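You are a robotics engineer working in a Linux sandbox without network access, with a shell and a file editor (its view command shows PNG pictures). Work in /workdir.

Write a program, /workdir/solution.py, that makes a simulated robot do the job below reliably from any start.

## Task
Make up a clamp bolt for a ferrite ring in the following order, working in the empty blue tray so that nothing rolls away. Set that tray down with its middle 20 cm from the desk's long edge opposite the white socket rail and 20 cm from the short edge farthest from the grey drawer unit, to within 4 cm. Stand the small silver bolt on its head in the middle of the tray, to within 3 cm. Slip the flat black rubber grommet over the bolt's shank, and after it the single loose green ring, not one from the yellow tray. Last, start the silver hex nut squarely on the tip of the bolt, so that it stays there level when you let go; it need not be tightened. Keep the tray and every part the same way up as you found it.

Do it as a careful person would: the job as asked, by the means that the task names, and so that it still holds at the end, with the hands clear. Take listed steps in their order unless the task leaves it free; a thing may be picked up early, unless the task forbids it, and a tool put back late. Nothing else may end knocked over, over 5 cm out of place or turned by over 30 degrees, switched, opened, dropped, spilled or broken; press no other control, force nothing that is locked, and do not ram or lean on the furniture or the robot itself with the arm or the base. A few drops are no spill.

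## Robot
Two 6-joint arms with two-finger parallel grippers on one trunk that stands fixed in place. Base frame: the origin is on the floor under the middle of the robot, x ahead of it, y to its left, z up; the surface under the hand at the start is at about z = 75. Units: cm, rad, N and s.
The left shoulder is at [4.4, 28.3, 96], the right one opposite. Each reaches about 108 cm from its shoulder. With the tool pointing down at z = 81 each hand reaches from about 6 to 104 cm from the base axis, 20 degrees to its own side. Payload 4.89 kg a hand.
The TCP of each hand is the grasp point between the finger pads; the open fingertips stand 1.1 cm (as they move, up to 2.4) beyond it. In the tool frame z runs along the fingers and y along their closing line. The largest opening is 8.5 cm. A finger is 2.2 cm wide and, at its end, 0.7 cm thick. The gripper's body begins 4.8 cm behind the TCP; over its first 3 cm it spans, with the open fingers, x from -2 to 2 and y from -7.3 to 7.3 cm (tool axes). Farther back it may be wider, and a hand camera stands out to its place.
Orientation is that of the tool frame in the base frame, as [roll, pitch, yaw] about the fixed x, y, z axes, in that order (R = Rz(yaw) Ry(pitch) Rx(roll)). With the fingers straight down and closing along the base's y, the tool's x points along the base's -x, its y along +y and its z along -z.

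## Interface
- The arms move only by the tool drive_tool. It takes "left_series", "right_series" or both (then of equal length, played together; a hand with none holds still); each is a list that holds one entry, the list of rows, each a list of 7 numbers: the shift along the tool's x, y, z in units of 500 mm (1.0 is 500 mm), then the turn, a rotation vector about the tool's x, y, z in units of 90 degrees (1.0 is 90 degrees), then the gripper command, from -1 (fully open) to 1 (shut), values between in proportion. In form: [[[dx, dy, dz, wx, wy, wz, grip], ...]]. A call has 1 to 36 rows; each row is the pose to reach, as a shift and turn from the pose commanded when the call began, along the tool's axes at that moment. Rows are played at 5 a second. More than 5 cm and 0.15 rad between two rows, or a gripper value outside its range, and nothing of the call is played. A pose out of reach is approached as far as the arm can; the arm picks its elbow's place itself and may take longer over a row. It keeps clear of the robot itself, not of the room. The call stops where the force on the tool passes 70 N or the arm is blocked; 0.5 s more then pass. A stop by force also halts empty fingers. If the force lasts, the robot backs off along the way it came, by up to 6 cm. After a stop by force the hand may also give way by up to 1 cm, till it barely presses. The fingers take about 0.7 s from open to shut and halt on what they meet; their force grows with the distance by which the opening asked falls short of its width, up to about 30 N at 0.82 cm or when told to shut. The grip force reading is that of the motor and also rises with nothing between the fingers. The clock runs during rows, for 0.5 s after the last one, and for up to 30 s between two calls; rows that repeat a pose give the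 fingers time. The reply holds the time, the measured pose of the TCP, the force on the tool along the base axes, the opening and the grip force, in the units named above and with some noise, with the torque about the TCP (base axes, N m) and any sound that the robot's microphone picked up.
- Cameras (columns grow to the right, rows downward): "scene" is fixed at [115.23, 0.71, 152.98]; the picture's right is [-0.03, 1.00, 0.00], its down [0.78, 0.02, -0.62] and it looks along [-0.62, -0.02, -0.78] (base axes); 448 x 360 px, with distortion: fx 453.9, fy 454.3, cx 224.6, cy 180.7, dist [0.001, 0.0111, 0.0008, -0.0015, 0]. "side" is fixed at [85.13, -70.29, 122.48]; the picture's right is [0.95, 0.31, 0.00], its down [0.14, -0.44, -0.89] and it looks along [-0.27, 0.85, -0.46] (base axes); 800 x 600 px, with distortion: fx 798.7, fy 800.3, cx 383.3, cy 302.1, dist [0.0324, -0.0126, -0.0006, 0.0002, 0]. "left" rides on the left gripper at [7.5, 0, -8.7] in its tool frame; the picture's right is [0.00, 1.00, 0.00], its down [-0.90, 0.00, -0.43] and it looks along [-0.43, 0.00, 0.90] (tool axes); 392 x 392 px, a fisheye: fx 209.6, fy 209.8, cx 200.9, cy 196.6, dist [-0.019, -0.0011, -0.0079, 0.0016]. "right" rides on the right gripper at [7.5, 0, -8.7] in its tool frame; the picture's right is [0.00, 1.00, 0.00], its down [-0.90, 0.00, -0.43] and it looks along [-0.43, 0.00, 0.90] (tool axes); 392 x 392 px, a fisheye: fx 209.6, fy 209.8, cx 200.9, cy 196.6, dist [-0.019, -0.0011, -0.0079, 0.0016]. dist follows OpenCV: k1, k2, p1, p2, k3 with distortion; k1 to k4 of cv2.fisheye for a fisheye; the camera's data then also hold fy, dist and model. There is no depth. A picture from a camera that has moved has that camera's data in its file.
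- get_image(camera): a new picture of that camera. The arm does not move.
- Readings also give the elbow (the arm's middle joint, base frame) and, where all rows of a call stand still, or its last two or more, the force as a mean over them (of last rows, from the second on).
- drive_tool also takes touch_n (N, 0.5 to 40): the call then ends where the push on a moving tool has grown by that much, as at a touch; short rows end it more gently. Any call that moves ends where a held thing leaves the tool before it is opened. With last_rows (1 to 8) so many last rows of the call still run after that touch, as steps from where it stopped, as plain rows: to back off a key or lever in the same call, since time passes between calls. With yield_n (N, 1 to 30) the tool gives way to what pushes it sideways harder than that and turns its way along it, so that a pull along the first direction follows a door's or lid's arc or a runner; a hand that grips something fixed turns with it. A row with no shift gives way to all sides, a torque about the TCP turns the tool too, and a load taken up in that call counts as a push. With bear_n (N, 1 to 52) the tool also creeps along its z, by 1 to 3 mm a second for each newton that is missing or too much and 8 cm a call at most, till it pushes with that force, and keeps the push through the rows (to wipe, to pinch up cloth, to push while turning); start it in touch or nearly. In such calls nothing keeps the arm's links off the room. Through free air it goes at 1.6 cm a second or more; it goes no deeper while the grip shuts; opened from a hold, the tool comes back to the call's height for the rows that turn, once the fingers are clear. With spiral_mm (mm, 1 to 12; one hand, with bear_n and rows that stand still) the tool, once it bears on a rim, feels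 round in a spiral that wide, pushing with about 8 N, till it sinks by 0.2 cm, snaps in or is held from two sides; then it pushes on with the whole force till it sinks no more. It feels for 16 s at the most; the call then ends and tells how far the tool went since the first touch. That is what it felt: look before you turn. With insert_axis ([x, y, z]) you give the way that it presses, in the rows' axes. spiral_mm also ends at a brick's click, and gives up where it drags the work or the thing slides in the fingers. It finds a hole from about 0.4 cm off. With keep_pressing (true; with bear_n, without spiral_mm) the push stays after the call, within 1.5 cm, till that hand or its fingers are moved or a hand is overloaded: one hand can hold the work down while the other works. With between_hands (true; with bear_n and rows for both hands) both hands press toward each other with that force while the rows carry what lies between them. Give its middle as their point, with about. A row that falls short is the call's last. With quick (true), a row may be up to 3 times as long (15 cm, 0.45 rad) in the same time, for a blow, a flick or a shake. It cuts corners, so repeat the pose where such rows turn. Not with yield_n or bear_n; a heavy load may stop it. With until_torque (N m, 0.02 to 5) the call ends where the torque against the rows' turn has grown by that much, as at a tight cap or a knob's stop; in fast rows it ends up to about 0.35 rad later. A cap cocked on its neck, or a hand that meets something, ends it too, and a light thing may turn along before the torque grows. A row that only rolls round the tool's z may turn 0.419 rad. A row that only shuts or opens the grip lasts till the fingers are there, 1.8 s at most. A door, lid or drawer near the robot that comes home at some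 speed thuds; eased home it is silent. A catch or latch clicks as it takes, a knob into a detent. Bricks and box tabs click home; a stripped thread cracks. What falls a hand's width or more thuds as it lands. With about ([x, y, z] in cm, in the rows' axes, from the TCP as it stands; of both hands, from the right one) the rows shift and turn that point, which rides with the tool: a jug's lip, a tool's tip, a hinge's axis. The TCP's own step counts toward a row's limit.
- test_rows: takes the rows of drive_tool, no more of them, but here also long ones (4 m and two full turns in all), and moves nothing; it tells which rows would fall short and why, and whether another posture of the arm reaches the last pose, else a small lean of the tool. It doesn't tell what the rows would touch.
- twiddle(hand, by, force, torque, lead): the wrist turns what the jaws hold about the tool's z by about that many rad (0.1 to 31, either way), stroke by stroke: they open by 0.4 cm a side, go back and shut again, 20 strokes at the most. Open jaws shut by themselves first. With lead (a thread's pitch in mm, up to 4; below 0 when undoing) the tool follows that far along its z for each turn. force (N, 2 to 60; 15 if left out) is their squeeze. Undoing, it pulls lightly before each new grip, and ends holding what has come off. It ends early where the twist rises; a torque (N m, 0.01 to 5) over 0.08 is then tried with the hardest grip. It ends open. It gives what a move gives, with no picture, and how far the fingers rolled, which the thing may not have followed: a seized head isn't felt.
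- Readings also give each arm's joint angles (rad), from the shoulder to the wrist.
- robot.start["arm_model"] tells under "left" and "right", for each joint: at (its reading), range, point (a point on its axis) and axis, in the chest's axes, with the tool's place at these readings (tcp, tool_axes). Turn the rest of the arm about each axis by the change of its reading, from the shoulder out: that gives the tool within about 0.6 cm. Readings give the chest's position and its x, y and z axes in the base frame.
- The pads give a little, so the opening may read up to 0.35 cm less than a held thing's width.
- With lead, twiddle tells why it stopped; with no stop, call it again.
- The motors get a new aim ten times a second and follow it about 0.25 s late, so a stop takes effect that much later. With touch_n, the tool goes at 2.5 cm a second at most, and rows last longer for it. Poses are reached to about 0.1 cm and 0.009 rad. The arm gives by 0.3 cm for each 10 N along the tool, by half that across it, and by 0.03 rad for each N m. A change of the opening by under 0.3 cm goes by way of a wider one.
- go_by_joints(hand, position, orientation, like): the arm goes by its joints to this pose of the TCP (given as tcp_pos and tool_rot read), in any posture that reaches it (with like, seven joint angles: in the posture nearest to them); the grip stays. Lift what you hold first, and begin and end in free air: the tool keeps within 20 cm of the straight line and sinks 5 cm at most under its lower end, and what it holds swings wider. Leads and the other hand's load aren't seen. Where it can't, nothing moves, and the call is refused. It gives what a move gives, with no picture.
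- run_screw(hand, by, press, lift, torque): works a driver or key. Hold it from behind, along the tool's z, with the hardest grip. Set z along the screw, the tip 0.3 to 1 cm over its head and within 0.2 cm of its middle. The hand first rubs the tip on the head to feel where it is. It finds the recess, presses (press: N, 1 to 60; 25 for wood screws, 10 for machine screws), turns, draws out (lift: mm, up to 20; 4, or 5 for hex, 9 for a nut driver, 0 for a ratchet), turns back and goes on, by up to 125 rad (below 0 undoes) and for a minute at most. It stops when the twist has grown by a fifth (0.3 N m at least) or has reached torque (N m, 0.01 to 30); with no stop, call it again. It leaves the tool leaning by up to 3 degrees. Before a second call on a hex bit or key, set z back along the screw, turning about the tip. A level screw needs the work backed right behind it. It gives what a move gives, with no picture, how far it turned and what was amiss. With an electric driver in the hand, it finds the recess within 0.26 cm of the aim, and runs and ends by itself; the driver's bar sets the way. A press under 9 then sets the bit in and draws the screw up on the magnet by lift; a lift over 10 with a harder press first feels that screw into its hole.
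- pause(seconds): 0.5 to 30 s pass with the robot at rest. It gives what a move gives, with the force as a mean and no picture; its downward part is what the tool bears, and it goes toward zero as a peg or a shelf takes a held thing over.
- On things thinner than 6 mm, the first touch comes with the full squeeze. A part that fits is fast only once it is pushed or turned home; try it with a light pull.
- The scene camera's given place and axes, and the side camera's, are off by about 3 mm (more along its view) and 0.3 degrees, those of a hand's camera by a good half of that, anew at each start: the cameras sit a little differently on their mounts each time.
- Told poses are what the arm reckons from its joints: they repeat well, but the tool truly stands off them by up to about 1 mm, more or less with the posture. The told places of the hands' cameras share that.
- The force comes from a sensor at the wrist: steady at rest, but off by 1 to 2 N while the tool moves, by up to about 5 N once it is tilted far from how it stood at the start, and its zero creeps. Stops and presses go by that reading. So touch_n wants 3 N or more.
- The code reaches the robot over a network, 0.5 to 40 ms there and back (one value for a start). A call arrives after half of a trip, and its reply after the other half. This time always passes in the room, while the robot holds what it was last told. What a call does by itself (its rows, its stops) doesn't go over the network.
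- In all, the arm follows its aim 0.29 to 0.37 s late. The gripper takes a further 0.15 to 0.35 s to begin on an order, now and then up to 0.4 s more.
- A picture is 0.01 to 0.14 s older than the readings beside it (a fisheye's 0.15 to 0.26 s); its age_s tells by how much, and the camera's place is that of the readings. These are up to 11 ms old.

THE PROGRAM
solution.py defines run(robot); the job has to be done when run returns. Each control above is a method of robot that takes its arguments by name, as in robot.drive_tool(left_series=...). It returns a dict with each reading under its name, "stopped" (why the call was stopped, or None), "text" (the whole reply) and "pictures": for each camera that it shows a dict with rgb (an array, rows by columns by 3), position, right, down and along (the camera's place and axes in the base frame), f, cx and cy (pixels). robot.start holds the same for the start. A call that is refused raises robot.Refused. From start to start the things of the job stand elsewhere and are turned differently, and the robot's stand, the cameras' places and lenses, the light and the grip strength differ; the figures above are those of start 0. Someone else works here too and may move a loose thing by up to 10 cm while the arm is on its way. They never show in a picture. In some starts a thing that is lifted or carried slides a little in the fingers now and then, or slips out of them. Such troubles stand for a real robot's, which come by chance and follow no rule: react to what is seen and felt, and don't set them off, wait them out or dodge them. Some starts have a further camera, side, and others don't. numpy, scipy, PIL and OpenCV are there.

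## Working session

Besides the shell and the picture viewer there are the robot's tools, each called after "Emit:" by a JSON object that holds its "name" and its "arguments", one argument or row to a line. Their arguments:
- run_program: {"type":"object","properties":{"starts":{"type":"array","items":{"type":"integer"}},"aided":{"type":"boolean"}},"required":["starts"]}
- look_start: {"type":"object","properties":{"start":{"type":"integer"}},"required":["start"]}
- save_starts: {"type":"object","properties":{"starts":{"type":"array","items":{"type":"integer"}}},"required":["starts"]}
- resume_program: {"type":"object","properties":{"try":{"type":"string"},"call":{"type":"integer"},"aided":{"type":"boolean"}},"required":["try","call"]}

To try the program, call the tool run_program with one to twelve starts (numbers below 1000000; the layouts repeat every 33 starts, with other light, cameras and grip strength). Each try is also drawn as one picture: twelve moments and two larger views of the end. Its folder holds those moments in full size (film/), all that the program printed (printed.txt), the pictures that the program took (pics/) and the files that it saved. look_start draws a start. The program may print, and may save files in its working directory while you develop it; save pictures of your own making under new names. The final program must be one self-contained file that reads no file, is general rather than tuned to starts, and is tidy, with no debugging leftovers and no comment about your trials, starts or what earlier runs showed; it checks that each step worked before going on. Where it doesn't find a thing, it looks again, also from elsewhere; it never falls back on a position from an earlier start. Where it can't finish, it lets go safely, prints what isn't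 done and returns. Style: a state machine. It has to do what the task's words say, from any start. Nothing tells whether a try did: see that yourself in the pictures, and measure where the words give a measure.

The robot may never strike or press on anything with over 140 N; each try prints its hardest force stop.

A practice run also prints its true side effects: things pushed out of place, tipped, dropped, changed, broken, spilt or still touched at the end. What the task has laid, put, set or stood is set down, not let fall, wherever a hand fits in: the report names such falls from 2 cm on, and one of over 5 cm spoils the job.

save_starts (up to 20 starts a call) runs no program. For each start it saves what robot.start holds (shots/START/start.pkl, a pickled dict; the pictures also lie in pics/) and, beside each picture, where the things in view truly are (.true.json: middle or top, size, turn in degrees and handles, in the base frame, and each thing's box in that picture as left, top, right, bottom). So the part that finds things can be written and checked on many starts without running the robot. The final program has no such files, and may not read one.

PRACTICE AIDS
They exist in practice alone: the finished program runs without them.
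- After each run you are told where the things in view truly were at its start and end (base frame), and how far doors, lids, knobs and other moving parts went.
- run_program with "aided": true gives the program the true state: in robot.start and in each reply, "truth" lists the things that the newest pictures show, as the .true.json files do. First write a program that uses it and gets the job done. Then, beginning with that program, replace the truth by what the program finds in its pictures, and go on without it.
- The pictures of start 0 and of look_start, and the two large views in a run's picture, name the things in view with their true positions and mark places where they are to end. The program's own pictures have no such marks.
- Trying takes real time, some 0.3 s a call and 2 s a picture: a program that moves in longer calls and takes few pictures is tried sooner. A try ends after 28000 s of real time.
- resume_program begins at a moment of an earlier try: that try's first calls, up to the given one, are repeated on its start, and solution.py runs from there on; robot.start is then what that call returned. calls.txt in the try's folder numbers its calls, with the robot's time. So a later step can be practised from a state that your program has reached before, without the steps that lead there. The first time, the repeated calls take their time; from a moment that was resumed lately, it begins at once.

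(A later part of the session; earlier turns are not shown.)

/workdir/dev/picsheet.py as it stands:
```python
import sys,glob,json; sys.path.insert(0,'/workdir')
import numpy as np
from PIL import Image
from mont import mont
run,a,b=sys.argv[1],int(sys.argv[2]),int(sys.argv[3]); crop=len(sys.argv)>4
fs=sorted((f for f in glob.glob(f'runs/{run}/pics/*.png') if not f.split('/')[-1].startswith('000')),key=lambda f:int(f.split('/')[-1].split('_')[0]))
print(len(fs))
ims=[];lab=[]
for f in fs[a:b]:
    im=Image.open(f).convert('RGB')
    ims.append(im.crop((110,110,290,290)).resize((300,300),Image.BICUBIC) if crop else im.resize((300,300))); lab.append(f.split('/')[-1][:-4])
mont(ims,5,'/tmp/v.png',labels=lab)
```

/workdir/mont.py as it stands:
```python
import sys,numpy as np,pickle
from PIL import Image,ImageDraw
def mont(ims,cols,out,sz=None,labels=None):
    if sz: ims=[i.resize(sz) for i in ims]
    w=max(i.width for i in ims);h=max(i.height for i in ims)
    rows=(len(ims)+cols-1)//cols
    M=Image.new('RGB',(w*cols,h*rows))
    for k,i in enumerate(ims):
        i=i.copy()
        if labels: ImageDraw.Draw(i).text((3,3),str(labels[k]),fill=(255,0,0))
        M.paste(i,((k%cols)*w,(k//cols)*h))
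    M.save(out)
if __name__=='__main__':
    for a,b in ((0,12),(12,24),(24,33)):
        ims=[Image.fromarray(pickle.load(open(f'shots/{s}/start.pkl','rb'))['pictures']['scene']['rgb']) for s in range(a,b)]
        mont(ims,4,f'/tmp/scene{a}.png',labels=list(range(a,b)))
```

Emit:
{"name": "run_program", "arguments": {
  "starts": [695,696,697,698,699,700,701,702,703,704,719]
}}

```text
start 695: the program ran to its end; ended at 536 s after 209 calls; force stops 0; side effects: none; picture: runs/058_start695/film.png
truly, at the start (base frame, cm): blue board tray middle [86.8, 20.9, 76.1], turned 128.0 degrees; desk top top [123.7, 17.7, 75.0], turned -135.0 degrees; M6 bolt middle [61.1, -18.9, 76.0], turned 39.0 degrees; blue board tray top [86.8, 20.9, 75.2], turned 128.0 degrees; rubber grommet middle [86.0, -9.9, 75.2], turned 64.0 degrees; green ferrite ring middle [62.7, -31.6, 75.5], turned 21.0 degrees; M6 nut middle [85.7, -32.8, 75.2], turned -95.0 degrees
truly, at the end (base frame, cm): blue board tray middle [67.8, -11.1, 76.1], turned 148.0 degrees; desk top top [123.7, 17.7, 75.0], turned -135.0 degrees; M6 bolt middle [67.6, -11.2, 76.2], turned 30.0 degrees; blue board tray top [67.8, -11.1, 75.2], turned 148.0 degrees; rubber grommet middle [67.6, -11.2, 75.9], turned 35.0 degrees; green ferrite ring middle [67.7, -11.2, 76.6], turned 31.0 degrees; M6 nut middle [67.6, -11.2, 77.5], turned 11.0 degrees
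truly, parts that move: bench supply voltage knob turns from 0 (shut) to 270 (open) degrees: 0 at the start, 0 to 0 on the way, 0 at the end; kit tester function knob turns from 0 (shut) to 270 (open) degrees: 0 at the start, 0 to 0 on the way, 0 at the end; bench supply current limit knob turns from 0 (shut) to 270 (open) degrees: 135 at the start, 135 to 135 on the way, 135 at the end; bench supply power button slides from 0 (shut) to 2 (open) mm: -0 at the start, -0 to -0 on the way, -0 at the end; pulse rate knob turns from 0 (shut) to 270 (open) degrees: 0 at the start, 0 to 0 on the way, 0 at the end

start 696: the program ran to its end; ended at 560 s after 208 calls; force stops 0; side effects: none; picture: runs/058_start696/film.png
truly, at the start (base frame, cm): blue board tray middle [73.8, 25.6, 76.1], turned -147.0 degrees; M6 bolt middle [80.5, 17.8, 76.0], turned 76.0 degrees; blue board tray top [73.8, 25.6, 75.2], turned -147.0 degrees; rubber grommet middle [76.7, -6.4, 75.2], turned 35.0 degrees; green ferrite ring middle [83.0, -26.7, 75.5], turned 134.0 degrees; M6 nut middle [72.4, -5.6, 75.2], turned 28.0 degrees; green plug middle [76.5, -35.4, 75.3], turned -98.0 degrees; transformer wire middle [78.5, -39.5, 75.3]; gate transformer board middle [76.8, -44.4, 76.4], turned 40.0 degrees; transformer wire middle [78.8, -39.4, 75.3]; driver dust cap middle [81.2, -37.3, 75.8], turned -43.0 degrees; blue plug middle [76.2, -48.8, 76.0], turned -131.0 degrees; yellow plug middle [76.3, -48.9, 75.3], turned 48.0 degrees; driver board middle [83.8, -35.0, 76.0], turned 47.0 degrees; power bridge board middle [88.3, -40.5, 77.8], turned 45.0 degrees; red pulse box middle [82.5, -49.2, 76.1], turned 45.0 degrees
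truly, at the end (base frame, cm): blue board tray middle [57.6, -7.4, 76.1], turned -177.0 degrees; desk top top [113.1, 21.2, 75.0], turned -135.0 degrees; M6 bolt middle [57.6, -7.4, 76.2], turned 56.0 degrees; blue board tray top [57.6, -7.4, 75.2], turned -177.0 degrees; rubber grommet middle [57.7, -7.5, 75.9], turned 5.0 degrees; green ferrite ring middle [57.7, -7.4, 76.6], turned 155.0 degrees; M6 nut middle [57.6, -7.4, 77.5], turned -40.0 degrees; blue plug middle [76.2, -48.8, 76.0], turned -131.0 degrees; yellow plug middle [76.3, -48.9, 75.3], turned 48.0 degrees; gate transformer board middle [76.8, -44.4, 76.4], turned 40.0 degrees; green plug middle [76.5, -35.4, 75.3], turned -98.0 degrees; transformer wire middle [78.5, -39.5, 75.3]; transformer wire middle [78.8, -39.4, 75.3]; red pulse box middle [82.5, -49.2, 76.1], turned 45.0 degrees; feedback sense lead middle [82.7, -53.0, 75.5]; overcurrent sense lead middle [82.8, -52.6, 75.5]
truly, parts that move: bench supply voltage knob turns from 0 (shut) to 270 (open) degrees: 0 at the start, 0 to 0 on the way, 0 at the end; bench supply current limit knob turns from 0 (shut) to 270 (open) degrees: 135 at the start, 135 to 135 on the way, 135 at the end; bench supply power button slides from 0 (shut) to 2 (open) mm: -0 at the start, -0 to -0 on the way, -0 at the end; kit tester function knob turns from 0 (shut) to 270 (open) degrees: 0 at the start, 0 to 0 on the way, 0 at the end; yellow-ringed fibre plug's bayonet sleeve turns from 90 (shut) to 0 (open) degrees: 0 at the start, 0 to 0 on the way, 0 at the end

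start 697: the program ran to its end; ended at 882 s after 326 calls; force stops 0; side effects: none; picture: runs/058_start697/film.png
truly, at the start (base frame, cm): blue board tray middle [109.4, 24.3, 76.1], turned -54.0 degrees; desk top top [127.3, 21.2, 75.0], turned -135.0 degrees; M6 bolt middle [94.6, -9.9, 76.0], turned -153.0 degrees; blue board tray top [109.4, 24.3, 75.2], turned -54.0 degrees; rubber grommet middle [98.8, 12.0, 75.2], turned -61.0 degrees; green ferrite ring middle [85.3, 6.4, 75.5], turned -19.0 degrees; M6 nut middle [85.3, -35.9, 75.2], turned 15.0 degrees
truly, at the end (base frame, cm): blue board tray middle [70.8, -7.7, 76.1], turned -64.0 degrees; desk top top [127.3, 21.2, 75.0], turned -135.0 degrees; M6 bolt middle [70.2, -7.2, 76.2], turned -153.0 degrees; blue board tray top [70.8, -7.7, 75.2], turned -64.0 degrees; rubber grommet middle [70.2, -7.2, 75.9], turned -53.0 degrees; green ferrite ring middle [70.3, -7.2, 76.6], turned 14.0 degrees; M6 nut middle [70.2, -7.3, 77.5], turned 130.0 degrees
truly, parts that move: bench supply voltage knob turns from 0 (shut) to 270 (open) degrees: 0 at the start, 0 to 0 on the way, 0 at the end; bench supply current limit knob turns from 0 (shut) to 270 (open) degrees: 135 at the start, 135 to 135 on the way, 135 at the end; bench supply power button slides from 0 (shut) to 2 (open) mm: -0 at the start, -0 to -0 on the way, -0 at the end; kit tester function knob turns from 0 (shut) to 270 (open) degrees: 0 at the start, 0 to 0 on the way, 0 at the end; pulse width knob turns from 0 (shut) to 270 (open) degrees: 0 at the start, 0 to 0 on the way, 0 at the end; pulse rate knob turns from 0 (shut) to 270 (open) degrees: 0 at the start, 0 to 0 on the way, 0 at the end
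STAND_BOLT: the load slipped out of the fingers
START_NUT: the load slipped out of the fingers

start 698: the program ran to its end; ended at 730 s after 287 calls; force stops 0; side effects: none; picture: runs/058_start698/film.png
truly, at the start (base frame, cm): blue board tray middle [60.2, 8.6, 76.1], turned 125.0 degrees; desk top top [120.2, 21.2, 75.0], turned -135.0 degrees; M6 bolt middle [76.6, -20.9, 76.0], turned -93.0 degrees; blue board tray top [60.2, 8.6, 75.2], turned 125.0 degrees; rubber grommet middle [92.8, 24.9, 75.2], turned 77.0 degrees; green ferrite ring middle [89.0, -0.9, 75.5], turned 124.0 degrees; M6 nut middle [69.7, -33.4, 75.2], turned -73.0 degrees; green plug middle [83.6, -35.4, 75.3], turned -98.0 degrees; gate transformer board middle [83.8, -44.4, 76.4], turned 40.0 degrees; transformer wire middle [85.6, -39.5, 75.3]; transformer wire middle [85.9, -39.5, 75.3]; driver board middle [90.8, -35.0, 76.0], turned 47.0 degrees; red pulse box middle [89.5, -49.2, 76.1], turned 45.0 degrees; power bridge board middle [95.4, -40.6, 77.8], turned 45.0 degrees; overcurrent sense lead middle [89.9, -52.6, 75.5]; feedback sense lead middle [89.8, -53.0, 75.5]
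truly, at the end (base frame, cm): blue board tray middle [63.3, -6.9, 76.1], turned 145.0 degrees; desk top top [120.2, 21.2, 75.0], turned -135.0 degrees; M6 bolt middle [63.1, -6.8, 76.2], turned -74.0 degrees; blue board tray top [63.3, -6.9, 75.2], turned 145.0 degrees; rubber grommet middle [63.1, -6.8, 75.9], turned 60.0 degrees; green ferrite ring middle [63.3, -6.7, 76.6], turned 86.0 degrees; M6 nut middle [63.1, -6.7, 77.5], turned -100.0 degrees
truly, parts that move: bench supply voltage knob turns from 0 (shut) to 270 (open) degrees: 0 at the start, 0 to 0 on the way, 0 at the end; bench supply current limit knob turns from 0 (shut) to 270 (open) degrees: 135 at the start, 135 to 135 on the way, 135 at the end; bench supply power button slides from 0 (shut) to 2 (open) mm: -0 at the start, -0 to -0 on the way, -0 at the end; kit tester function knob turns from 0 (shut) to 270 (open) degrees: 0 at the start, 0 to 0 on the way, 0 at the end; yellow-ringed fibre plug's bayonet sleeve turns from 90 (shut) to 0 (open) degrees: 0 at the start, 0 to 0 on the way, 0 at the end

start 699: the program ran to its end; ended at 1000 s after 408 calls; force stops 0; side effects: bolt tipped; picture: runs/058_start699/film.png
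truly, at the start (base frame, cm): blue board tray middle [82.7, 27.3, 76.1], turned -107.0 degrees; desk top top [123.7, 24.7, 75.0], turned -135.0 degrees; M6 bolt middle [89.4, -15.6, 76.0], turned 82.0 degrees; blue board tray top [82.7, 27.3, 75.2], turned -107.0 degrees; rubber grommet middle [92.7, 11.1, 75.2], turned -79.0 degrees; green ferrite ring middle [88.7, -24.3, 75.5], turned -84.0 degrees; M6 nut middle [95.4, -17.5, 75.2], turned 47.0 degrees; green plug middle [87.1, -31.9, 75.3], turned -98.0 degrees
truly, at the end (base frame, cm): blue board tray middle [66.6, -3.0, 76.1], turned -177.0 degrees; desk top top [123.7, 24.7, 75.0], turned -135.0 degrees; M6 bolt middle [61.7, -6.9, 75.7], turned 68.0 degrees; blue board tray top [66.6, -3.0, 75.2], turned -177.0 degrees; rubber grommet middle [92.7, 11.1, 75.2], turned -79.0 degrees; green ferrite ring middle [88.7, -24.3, 75.5], turned -84.0 degrees; M6 nut middle [95.4, -17.5, 75.2], turned 47.0 degrees
truly, parts that move: bench supply voltage knob turns from 0 (shut) to 270 (open) degrees: 0 at the start, 0 to 0 on the way, 0 at the end; bench supply current limit knob turns from 0 (shut) to 270 (open) degrees: 135 at the start, 135 to 135 on the way, 135 at the end; bench supply power button slides from 0 (shut) to 2 (open) mm: -0 at the start, -0 to -0 on the way, -0 at the end; kit tester function knob turns from 0 (shut) to 270 (open) degrees: 0 at the start, 0 to 0 on the way, 0 at the end; pulse width knob turns from 0 (shut) to 270 (open) degrees: 0 at the start, 0 to 0 on the way, 0 at the end; pulse rate knob turns from 0 (shut) to 270 (open) degrees: 0 at the start, 0 to 0 on the way, 0 at the end
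STAND_BOLT: the load slipped out of the fingers
STAND_BOLT: the load slipped out of the fingers
STAND_BOLT: the load slipped out of the fingers
STAND_BOLT: no hand can get at it
STAND_BOLT: no hand can get at it
STAND_BOLT: no hand can get at it
STAND_BOLT: no hand can get at it
STAND_BOLT: no hand can get at it
STAND_BOLT: no hand can get at it
STAND_BOLT: no hand can get at it
STAND_BOLT: no hand can get at it
STAND_BOLT: no hand can get at it
STAND_BOLT: no hand can get at it
STAND_BOLT: no hand can get at it
STAND_BOLT: no hand can get at it
STAND_BOLT: no hand can get at it
STAND_BOLT: no hand can get at it
STAND_BOLT: no hand can get at it
STAND_BOLT: no hand can get at it
Giving up at STAND_BOLT.
Not done: bolt, grommet, ring, nut

start 700: the program ran to its end; ended at 719 s after 272 calls; force stops 0; side effects: none; picture: runs/058_start700/film.png
truly, at the start (base frame, cm): blue board tray middle [70.5, 14.9, 76.1], turned -159.0 degrees; M6 bolt middle [94.7, 5.9, 76.0], turned 149.0 degrees; blue board tray top [70.5, 14.9, 75.2], turned -159.0 degrees; rubber grommet middle [97.0, -10.4, 75.2], turned 1.0 degrees; green ferrite ring middle [75.9, 1.1, 75.5], turned 23.0 degrees; M6 nut middle [71.0, -20.4, 75.2], turned 38.0 degrees; green plug middle [83.6, -35.4, 75.3], turned -98.0 degrees; brass spacer middle [82.1, -11.2, 75.5], turned -135.0 degrees; transformer wire middle [85.6, -39.5, 75.3]; transformer wire middle [85.9, -39.4, 75.3]; gate transformer board middle [83.8, -44.4, 76.4], turned 40.0 degrees; driver board middle [90.9, -35.0, 76.0], turned 47.0 degrees; blue plug middle [83.3, -48.8, 76.0], turned -131.0 degrees; 4A gate lead plug middle [95.1, -31.7, 75.3], turned -155.0 degrees; power bridge board middle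 [95.4, -40.5, 77.8], turned 45.0 degrees; 3A gate lead plug middle [96.4, -32.3, 75.3], turned -178.0 degrees
truly, at the end (base frame, cm): blue board tray middle [62.9, -6.8, 76.1], turned 164.0 degrees; M6 bolt middle [62.8, -6.5, 76.2], turned 138.0 degrees; blue board tray top [62.9, -6.8, 75.2], turned 164.0 degrees; rubber grommet middle [62.8, -6.5, 75.9], turned 64.0 degrees; green ferrite ring middle [62.9, -6.5, 76.6], turned -7.0 degrees; M6 nut middle [62.8, -6.5, 77.5], turned 140.0 degrees; blue plug middle [83.3, -48.8, 76.0], turned -131.0 degrees
truly, parts that move: bench supply voltage knob turns from 0 (shut) to 270 (open) degrees: 0 at the start, 0 to 0 on the way, 0 at the end; bench supply current limit knob turns from 0 (shut) to 270 (open) degrees: 135 at the start, 135 to 135 on the way, 135 at the end; bench supply power button slides from 0 (shut) to 2 (open) mm: -0 at the start, -0 to -0 on the way, -0 at the end; kit tester function knob turns from 0 (shut) to 270 (open) degrees: 0 at the start, 0 to 0 on the way, 0 at the end
SET_TRAY: the load slipped out of the fingers
ADD_GROMMET: the fingers closed on 1.15 cm, not on the grommet

start 701: the program ran to its end; ended at 653 s after 241 calls; force stops 0; side effects: none; picture: runs/058_start701/film.png
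truly, at the start (base frame, cm): blue board tray middle [71.4, 14.3, 76.1], turned -158.0 degrees; M6 bolt middle [98.4, 14.2, 76.0], turned -89.0 degrees; blue board tray top [71.4, 14.3, 75.2], turned -158.0 degrees; rubber grommet middle [94.0, 4.7, 75.2], turned -32.0 degrees; green ferrite ring middle [66.8, -21.6, 75.5], turned 4.0 degrees; M6 nut middle [88.4, -8.2, 75.2], turned -145.0 degrees; green plug middle [80.0, -38.9, 75.3], turned -98.0 degrees; transformer wire middle [82.1, -43.1, 75.3]; transformer wire middle [82.3, -43.0, 75.3]; driver board middle [87.3, -38.5, 76.0], turned 47.0 degrees; gate transformer board middle [80.3, -47.9, 76.4], turned 40.0 degrees; 4A gate lead plug middle [91.5, -35.3, 75.3], turned -155.0 degrees; 3A gate lead plug middle [92.8, -35.9, 75.3], turned -178.0 degrees; power bridge board middle [91.9, -44.1, 77.8], turned 45.0 degrees; 2A gate lead plug middle [94.4, -34.7, 75.3], turned 7.0 degrees; number 4 gate lead middle [96.4, -27.1, 75.2]
truly, at the end (base frame, cm): blue board tray middle [60.0, -10.8, 76.1], turned -177.0 degrees; M6 bolt middle [60.0, -10.6, 76.2], turned -133.0 degrees; blue board tray top [60.0, -10.8, 75.2], turned -177.0 degrees; rubber grommet middle [60.0, -10.7, 75.9], turned -94.0 degrees; green ferrite ring middle [60.1, -10.7, 76.6], turned 14.0 degrees; M6 nut middle [60.1, -10.7, 77.5], turned -110.0 degrees; blue plug middle [79.7, -52.4, 76.0], turned -131.0 degrees; gate transformer board middle [80.3, -47.9, 76.4], turned 40.0 degrees; pulse rate knob middle [82.9, -53.4, 76.2], turned to 0.0 degrees (shut 0.0, open 270.0); green plug middle [80.0, -38.9, 75.3], turned -98.0 degrees; transformer wire middle [82.1, -43.1, 75.3]; transformer wire middle [82.3, -43.0, 75.3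]
truly, parts that move: bench supply current limit knob turns from 0 (shut) to 270 (open) degrees: 135 at the start, 135 to 135 on the way, 135 at the end; bench supply power button slides from 0 (shut) to 2 (open) mm: -0 at the start, -0 to -0 on the way, -0 at the end; kit tester function knob turns from 0 (shut) to 270 (open) degrees: 0 at the start, 0 to 0 on the way, 0 at the end; bench supply voltage knob turns from 0 (shut) to 270 (open) degrees: 0 at the start, 0 to 0 on the way, 0 at the end; pulse rate knob turns from 0 (shut) to 270 (open) degrees: 0 at the start, 0 to 0 on the way, 0 at the end; yellow-ringed fibre plug's bayonet sleeve turns from 90 (shut) to 0 (open) degrees: 0 at the start, 0 to 0 on the way, 0 at the end
ADD_GROMMET: the load slipped out of the fingers

start 702: the program ran to its end; ended at 755 s after 291 calls; force stops 0; side effects: none; picture: runs/058_start702/film.png
truly, at the start (base frame, cm): blue board tray middle [65.1, 2.9, 76.1], turned -176.0 degrees; M6 bolt middle [72.9, -17.2, 76.0], turned -139.0 degrees; blue board tray top [65.1, 2.9, 75.2], turned -176.0 degrees; rubber grommet middle [92.8, -12.1, 75.2], turned -36.0 degrees; green ferrite ring middle [92.2, -18.1, 75.5], turned -119.0 degrees; M6 nut middle [61.5, -24.0, 75.2], turned 86.0 degrees; gate transformer board middle [76.8, -44.4, 76.4], turned 40.0 degrees; blue plug middle [76.2, -48.8, 76.0], turned -131.0 degrees; green plug middle [76.5, -35.4, 75.3], turned -98.0 degrees; transformer wire middle [78.5, -39.5, 75.3]; transformer wire middle [78.8, -39.4, 75.3]; yellow plug middle [76.3, -48.9, 75.3], turned 48.0 degrees; driver dust cap middle [81.2, -37.3, 75.8], turned -43.0 degrees; pulse rate knob middle [79.4, -49.9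, 76.2], turned to 0.0 degrees (shut 0.0, open 270.0); red pulse box middle [82.5, -49.2, 76.1], turned 45.0 degrees; driver board middle [83.8, -35.0, 76.0], turned 47.0 degrees
truly, at the end (base frame, cm): blue board tray middle [57.0, -7.2, 76.1], turned 179.0 degrees; M6 bolt middle [56.8, -7.0, 76.2], turned -144.0 degrees; blue board tray top [57.0, -7.2, 75.2], turned 179.0 degrees; rubber grommet middle [56.8, -7.0, 75.9], turned -124.0 degrees; green ferrite ring middle [56.9, -6.9, 76.6], turned 74.0 degrees; M6 nut middle [56.8, -6.9, 77.5], turned 30.0 degrees; blue plug middle [76.2, -48.8, 76.0], turned -131.0 degrees; yellow plug middle [76.3, -48.9, 75.3], turned 48.0 degrees; gate transformer board middle [76.8, -44.4, 76.4], turned 40.0 degrees; pulse rate knob middle [79.4, -49.9, 76.2], turned to 0.0 degrees (shut 0.0, open 270.0); pulse width knob middle [80.5, -51.0, 76.2], turned to 0.0 degrees (shut 0.0, open 270.0); green plug middle [76.5, -35.4, 75.3], turned -98.0 degrees; transformer wire middle [78.5, -39.5, 75.3]; transformer wire middle [78.8, -39.4, 75.3]; red pulse box middle [82.5, -49.2, 76.1], turned 45.0 degrees; feedback sense lead middle [82.7, -53.0, 75.5]
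truly, parts that move: pulse rate knob turns from 0 (shut) to 270 (open) degrees: 0 at the start, 0 to 0 on the way, 0 at the end; bench supply current limit knob turns from 0 (shut) to 270 (open) degrees: 135 at the start, 135 to 135 on the way, 135 at the end; bench supply voltage knob turns from 0 (shut) to 270 (open) degrees: 0 at the start, 0 to 0 on the way, 0 at the end; bench supply power button slides from 0 (shut) to 2 (open) mm: -0 at the start, -0 to -0 on the way, -0 at the end; kit tester function knob turns from 0 (shut) to 270 (open) degrees: 0 at the start, 0 to 0 on the way, 0 at the end; yellow-ringed fibre plug's bayonet sleeve turns from 90 (shut) to 0 (open) degrees: 0 at the start, 0 to 0 on the way, 0 at the end; pulse width knob turns from 0 (shut) to 270 (open) degrees: 0 at the start, 0 to 0 on the way, 0 at the end
SET_TRAY: the load slipped out of the fingers
SET_TRAY: the load slipped out of the fingers
SET_TRAY: the tray is no longer where it was

start 703: the program ran to its end; ended at 650 s after 255 calls; force stops 0; side effects: none; picture: runs/058_start703/film.png
truly, at the start (base frame, cm): blue board tray middle [84.3, 20.8, 76.1], turned 86.0 degrees; M6 bolt middle [94.7, 3.1, 76.0], turned -45.0 degrees; blue board tray top [84.3, 20.8, 75.2], turned 86.0 degrees; rubber grommet middle [94.9, -10.2, 75.2], turned 180.0 degrees; green ferrite ring middle [73.7, 8.6, 75.5], turned -11.0 degrees; M6 nut middle [58.8, -27.5, 75.2], turned -37.0 degrees; green plug middle [83.6, -35.4, 75.3], turned -98.0 degrees; gate transformer board middle [83.8, -44.4, 76.4], turned 40.0 degrees; transformer wire middle [85.6, -39.5, 75.3]; transformer wire middle [85.9, -39.4, 75.3]; blue plug middle [83.3, -48.8, 76.0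], turned -131.0 degrees; driver dust cap middle [88.3, -37.3, 75.8], turned -43.0 degrees; driver board middle [90.9, -35.0, 76.0], turned 47.0 degrees; red pulse box middle [89.5, -49.1, 76.1], turned 45.0 degrees; power bridge board middle [95.4, -40.5, 77.8], turned 45.0 degrees; overcurrent sense lead middle [89.9, -52.6, 75.5]
truly, at the end (base frame, cm): blue board tray middle [63.8, -6.9, 76.1], turned 34.0 degrees; desk top top [120.2, 21.2, 75.0], turned -135.0 degrees; M6 bolt middle [64.1, -7.5, 76.2], turned -78.0 degrees; blue board tray top [63.8, -6.9, 75.2], turned 34.0 degrees; rubber grommet middle [64.0, -7.5, 75.9], turned -163.0 degrees; green ferrite ring middle [64.0, -7.5, 76.6], turned -11.0 degrees; M6 nut middle [64.0, -7.5, 77.5], turned 20.0 degrees; blue plug middle [83.3, -48.8, 76.0], turned -131.0 degrees
truly, parts that move: bench supply voltage knob turns from 0 (shut) to 270 (open) degrees: 0 at the start, 0 to 0 on the way, 0 at the end; bench supply current limit knob turns from 0 (shut) to 270 (open) degrees: 135 at the start, 135 to 135 on the way, 135 at the end; bench supply power button slides from 0 (shut) to 2 (open) mm: -0 at the start, -0 to -0 on the way, -0 at the end; kit tester function knob turns from 0 (shut) to 270 (open) degrees: 0 at the start, 0 to 0 on the way, 0 at the end; yellow-ringed fibre plug's bayonet sleeve turns from 90 (shut) to 0 (open) degrees: 0 at the start, 0 to 0 on the way, 0 at the end; pulse rate knob turns from 0 (shut) to 270 (open) degrees: 0 at the start, 0 to 0 on the way, 0 at the end
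SET_TRAY: the tray is no longer where it was

start 704: the program ran to its end; ended at 704 s after 274 calls; force stops 0; side effects: none; picture: runs/058_start704/film.png
truly, at the start (base frame, cm): blue board tray middle [79.8, 15.8, 76.1], turned -156.0 degrees; desk top top [120.2, 21.2, 75.0], turned -135.0 degrees; M6 bolt middle [89.8, 2.8, 76.0], turned -89.0 degrees; blue board tray top [79.8, 15.8, 75.2], turned -156.0 degrees; rubber grommet middle [87.8, -8.6, 75.2], turned -108.0 degrees; green ferrite ring middle [72.9, 3.9, 75.5], turned -148.0 degrees; M6 nut middle [77.8, -1.7, 75.2], turned -63.0 degrees; green plug middle [83.6, -35.4, 75.3], turned -98.0 degrees; transformer wire middle [85.6, -39.5, 75.3]; transformer wire middle [85.9, -39.5, 75.3]; gate transformer board middle [83.8, -44.4, 76.4], turned 40.0 degrees; driver dust cap middle [88.3, -37.3, 75.8], turned -43.0 degrees; blue plug middle [83.3, -48.8, 76.0], turned -131.0 degrees; driver board middle [90.8, -35.0, 76.0], turned 47.0 degrees; pulse rate knob middle [86.5, -49.9, 76.2], turned to 0.0 degrees (shut 0.0, open 270.0); 4A gate lead plug middle [95.1, -31.8, 75.3], turned -155.0 degrees
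truly, at the end (base frame, cm): blue board tray middle [63.6, -7.1, 76.1], turned -155.0 degrees; desk top top [120.2, 21.2, 75.0], turned -135.0 degrees; M6 bolt middle [63.6, -7.0, 76.2], turned -85.0 degrees; blue board tray top [63.6, -7.1, 75.2], turned -155.0 degrees; rubber grommet middle [63.6, -7.0, 75.9], turned -106.0 degrees; green ferrite ring middle [63.7, -6.8, 76.6], turned -137.0 degrees; M6 nut middle [63.5, -7.0, 77.5], turned -19.0 degrees; blue plug middle [83.3, -48.8, 76.0], turned -131.0 degrees
truly, parts that move: pulse rate knob turns from 0 (shut) to 270 (open) degrees: 0 at the start, 0 to 0 on the way, 0 at the end; bench supply voltage knob turns from 0 (shut) to 270 (open) degrees: 0 at the start, 0 to 0 on the way, 0 at the end; bench supply current limit knob turns from 0 (shut) to 270 (open) degrees: 135 at the start, 135 to 135 on the way, 135 at the end; bench supply power button slides from 0 (shut) to 2 (open) mm: -0 at the start, -0 to -0 on the way, -0 at the end; kit tester function knob turns from 0 (shut) to 270 (open) degrees: 0 at the start, 0 to 0 on the way, 0 at the end; yellow-ringed fibre plug's bayonet sleeve turns from 90 (shut) to 0 (open) degrees: 0 at the start, 0 to 0 on the way, 0 at the end; pulse width knob turns from 0 (shut) to 270 (open) degrees: 0 at the start, 0 to 0 on the way, 0 at the end
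SET_TRAY: the tray is no longer where it was
ADD_GROMMET: the grommet did not come down onto its seat

start 719: the program ran to its end; ended at 741 s after 278 calls; force stops 0; side effects: none; picture: runs/058_start719/film.png
truly, at the start (base frame, cm): blue board tray middle [63.5, 12.2, 76.1], turned 46.0 degrees; desk top top [116.7, 17.7, 75.0], turned -135.0 degrees; M6 bolt middle [76.3, 3.6, 76.0], turned -128.0 degrees; blue board tray top [63.5, 12.2, 75.2], turned 46.0 degrees; rubber grommet middle [89.2, 1.5, 75.2], turned -102.0 degrees; green ferrite ring middle [86.3, -16.7, 75.5], turned -3.0 degrees; M6 nut middle [84.2, -34.6, 75.2], turned -95.0 degrees; green plug middle [80.0, -38.9, 75.3], turned -98.0 degrees; transformer wire middle [82.1, -43.1, 75.3]; transformer wire middle [82.3, -43.0, 75.3]; driver dust cap middle [84.7, -40.8, 75.8], turned -43.0 degrees; gate transformer board middle [80.3, -47.9, 76.4], turned 40.0 degrees; driver board middle [87.3, -38.5, 76.0], turned 47.0 degrees; blue plug middle [79.7, -52.4, 76.0], turned -131.0 degrees; power bridge board middle [91.9, -44.1, 77.8], turned 45.0 degrees; 4A gate lead plug middle [91.5, -35.3, 75.3], turned -155.0 degrees
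truly, at the end (base frame, cm): blue board tray middle [60.3, -10.6, 76.1], turned -4.0 degrees; M6 bolt middle [60.2, -10.6, 76.2], turned -133.0 degrees; blue board tray top [60.3, -10.6, 75.2], turned -4.0 degrees; rubber grommet middle [60.1, -10.6, 75.9], turned 2.0 degrees; green ferrite ring middle [60.2, -10.6, 76.6], turned 7.0 degrees; M6 nut middle [60.2, -10.6, 77.5], turned 10.0 degrees; blue plug middle [79.7, -52.4, 76.0], turned -131.0 degrees; yellow plug middle [79.8, -52.4, 75.3], turned 48.0 degrees; gate transformer board middle [80.3, -47.9, 76.4], turned 40.0 degrees; pulse rate knob middle [82.9, -53.4, 76.2], turned to 0.0 degrees (shut 0.0, open 270.0); green plug middle [80.0, -38.9, 75.3], turned -98.0 degrees; transformer wire middle [82.1, -43.1, 75.3]; transformer wire middle [82.3, -43.0, 75.3]; pulse width knob middle [84.1, -54.6, 76.2], turned to 0.0 degrees (shut 0.0, open 270.0)
truly, parts that move: pulse rate knob turns from 0 (shut) to 270 (open) degrees: 0 at the start, 0 to 0 on the way, 0 at the end; pulse width knob turns from 0 (shut) to 270 (open) degrees: 0 at the start, 0 to 0 on the way, 0 at the end; bench supply voltage knob turns from 0 (shut) to 270 (open) degrees: 0 at the start, 0 to 0 on the way, 0 at the end; bench supply current limit knob turns from 0 (shut) to 270 (open) degrees: 135 at the start, 135 to 135 on the way, 135 at the end; bench supply power button slides from 0 (shut) to 2 (open) mm: -0 at the start, -0 to -0 on the way, -0 at the end; kit tester function knob turns from 0 (shut) to 270 (open) degrees: 0 at the start, 0 to 0 on the way, 0 at the end; yellow-ringed fibre plug's bayonet sleeve turns from 90 (shut) to 0 (open) degrees: 0 at the start, 0 to 0 on the way, 0 at the end
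ADD_GROMMET: the grommet is no longer where it was
ADD_GROMMET: the load slipped out of the fingers
```

```bash
cd /workdir; awk '$1>=50 && $1<=165' runs/058_start699/calls.txt | sed 's/ s drive_tool/d/; s/ s get_image/IMG/' | tr '\n' ';'; python dev/picsheet.py 058_start699 19 44
```

```text
50 125.7d;51 125.7IMG;52 127.7d;53 129.2d;54 129.2IMG;55 130.7d;56 137.8d;57 139.3d;58 140.7d;59 147.7d;60 150.2d;61 152.6d;62 154.7d;63 157.1d;64 157.1IMG;65 160.2d;66 160.2IMG;67 167.8d;68 167.9IMG;69 173.3d;70 173.3IMG;71 177.2d;72 178.6d;73 178.6IMG;74 180.8d;75 188.0d;76 189.4d;77 190.8d;78 197.5d;79 199.5d;80 203.1d;81 205.5d;82 207.5d;83 209.6d;84 209.6IMG;85 215.1d;86 215.1IMG;87 222.0d;88 222.0IMG;89 225.9d;90 225.9IMG;91 231.0d;92 234.7d;93 234.7IMG;94 237.5d;95 237.5IMG;96 243.7d;97 243.7IMG;98 246.8d;99 246.8IMG;100 249.9d;101 249.9IMG;102 255.7d;103 259.1d;104 259.1IMG;105 262.0d;106 262.0IMG;107 268.3d;108 268.3IMG;109 274.7d;110 280.3d;111 280.3IMG;112 283.1d;113 283.1IMG;114 289.2d;115 289.2IMG;116 291.9d;117 291.9IMG;118 297.9d;119 299.4d;120 299.4IMG;121 301.4d;122 308.6d;123 310.0d;124 311.4d;125 317.5d;126 319.5d;127 325.6d;128 332.4d;129 334.9d;130 336.9d;131 338.4d;132 340.0d;133 340.0IMG;134 342.1d;135 342.1IMG;136 346.8d;137 351.6d;138 356.2d;139 357.7d;140 357.7IMG;141 359.6d;142 366.6d;143 368.0d;144 369.4d;145 381.1d;146 383.3d;147 386.8d;148 389.3d;149 391.3d;150 394.4d;151 394.4IMG;152 397.3d;153 397.3IMG;154 400.9d;155 400.9IMG;156 406.1d;157 406.1IMG;158 409.3d;159 409.3IMG;160 413.2d;161 413.2IMG;162 416.2d;163 418.2d;164 421.1d;165 421.1IMG;147
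```

View /tmp/v.png

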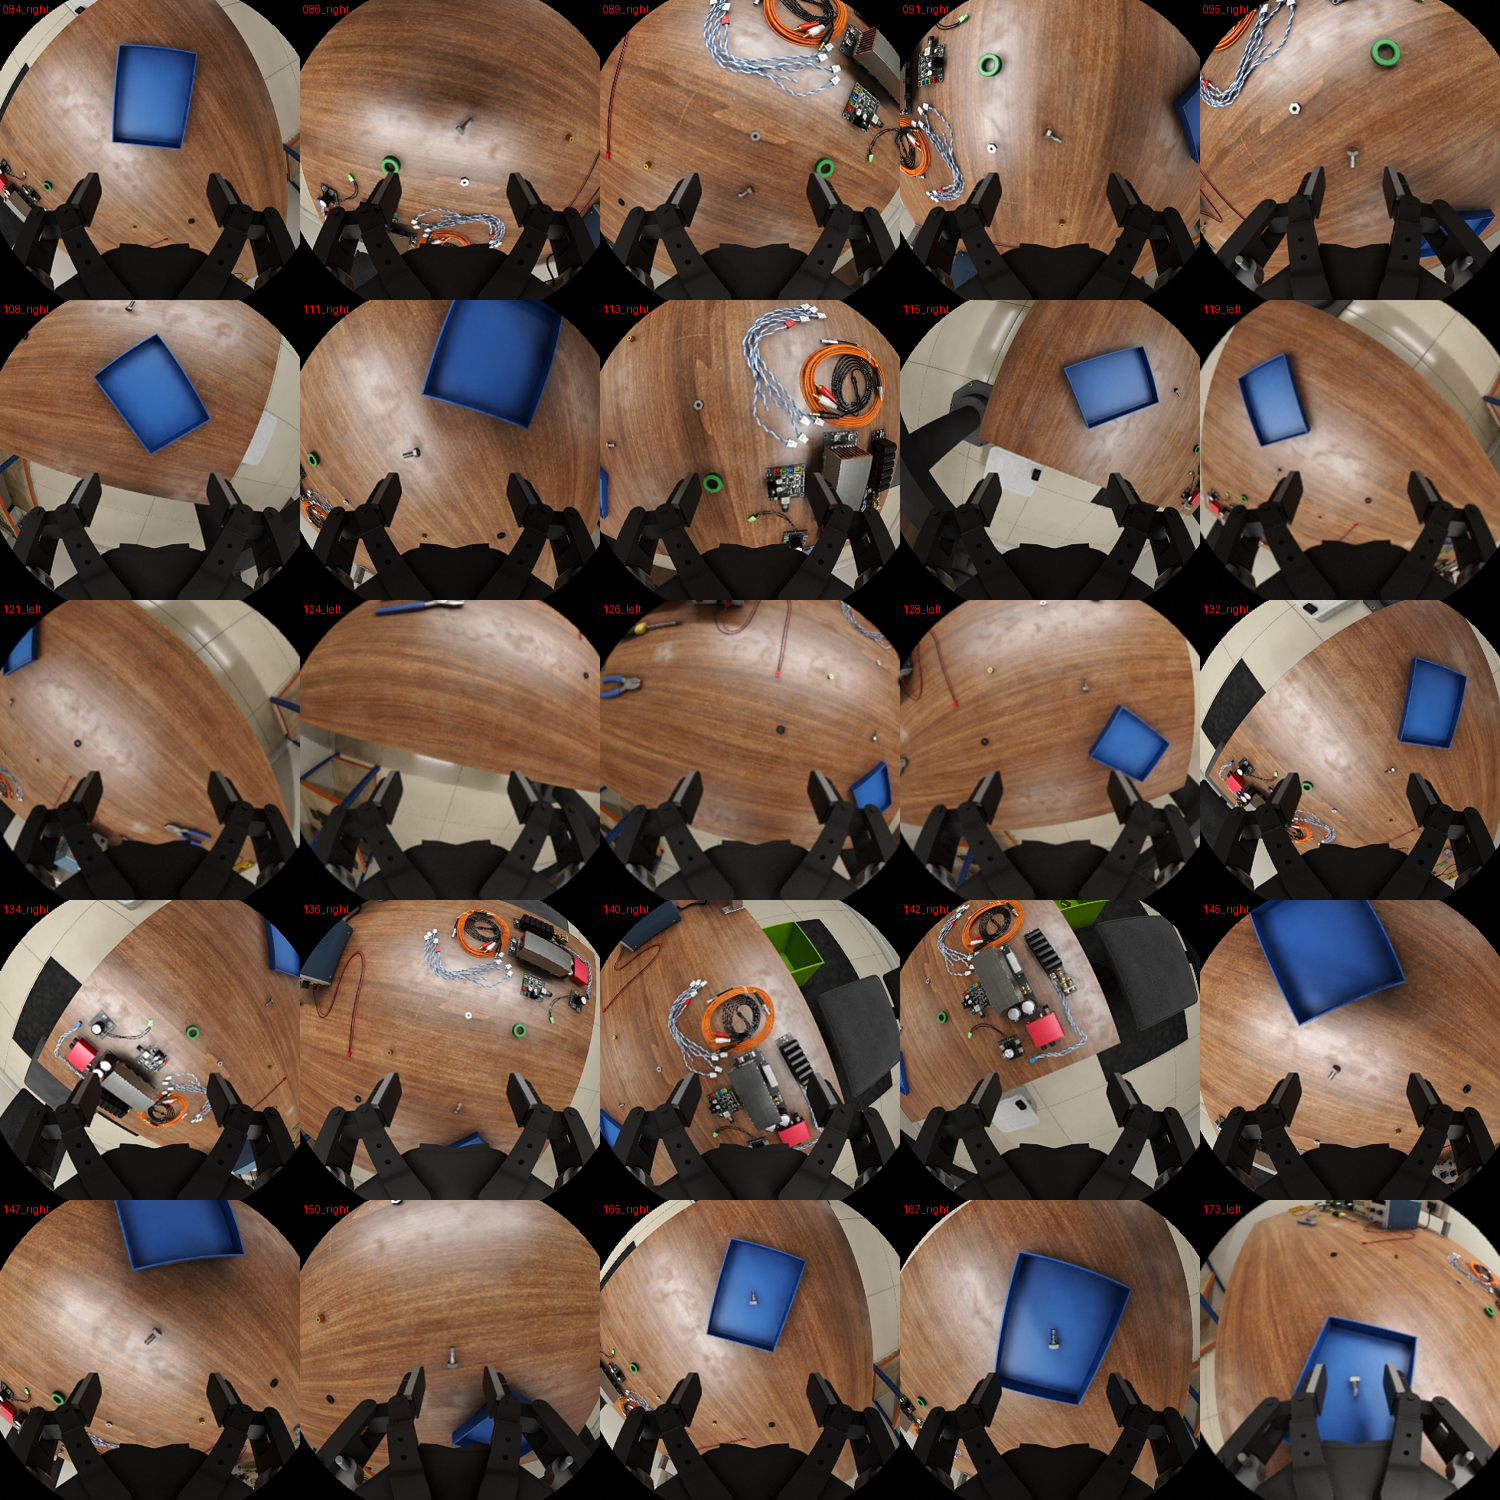

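```bash
cd /workdir; cmp solution.py /tmp/solution_058.py && echo same; ls; wc -l src/*.py; ls dev | head -100
```

```text
same
__pycache__
build.sh
dev
lst.py
mont.py
pics
runs
shots
solution.py
src
src_v018
start0
  128 src/a_head.py
   86 src/b_view.py
   54 src/c_spots.py
  278 src/d_match.py
   78 src/e_big.py
  187 src/f_arm.py
  624 src/g_job.py
 1435 total
arm0.py
base.py
cornertest.py
data.py
droplist.py
drops.py
e1.py
e2.py
e3.py
e4.py
edge5.py
edge6.py
edge7.py
edge8.py
edge9.py
ends.py
fallen.py
fallen2.py
fallen3.py
fallen4.py
fallen5.py
fit0.py
fits.py
goalobs.py
ident.pkl
ident.py
ident2.pkl
ident2.py
ident2_0.pkl
ident2_1.pkl
ident3.py
ident4.py
lead.pkl
leaddata.py
leadrank.py
leadtest.py
meas.pkl
measdata.py
mock.py
nut1.py
picsheet.py
quick.py
rec.py
showlog.py
stack.pkl
stackdata.py
stacktest.py
stacktest2.py
stacktest3.py
sub.py
tall.py
tip.py
tip2.py
tray.pkl
traydata.py
traytest.py
x1.py
x10.py
x11.py
x12.py
x13.py
x2.py
x20.py
x3.py
x30.py
x31.py
x4.py
x40.py
x41.py
x5.py
x50.py
x60.py
x61.py
x70.py
```

```bash
cd /workdir; export OMP_NUM_THREADS=1 OPENBLAS_NUM_THREADS=1; cat dev/ends.py; python dev/ends.py 058
```

```text
import sys,glob,json; sys.path.insert(0,'/workdir')
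import numpy as np
from PIL import Image
from mont import mont
ims=[];lab=[]
for d in sorted(sum((glob.glob(f'runs/{a}*') for a in sys.argv[1:]),[])):
    fs=sorted(glob.glob(d+'/pics/*.png'),key=lambda f:int(f.split('/')[-1].split('_')[0]))[-2:]
    for f in fs:
        im=Image.open(f).convert('RGB'); a=np.float32(im)
        g=(a[...,1]>1.25*a[...,0])&(a[...,1]>1.15*a[...,2])&(a[...,1]>50); g[:150]=0; g[290:]=0; g[:,:140]=0; g[:,260:]=0
        y,x=np.nonzero(g); c=(int(np.median(x)),int(np.median(y))) if len(x) else (200,215)
        ims.append(im.crop((c[0]-30,c[1]-30,c[0]+30,c[1]+30)).resize((200,200),Image.BICUBIC)); lab.append(d[5:])
mont(ims,min(8,len(ims)),'/tmp/v.png',labels=lab)
```

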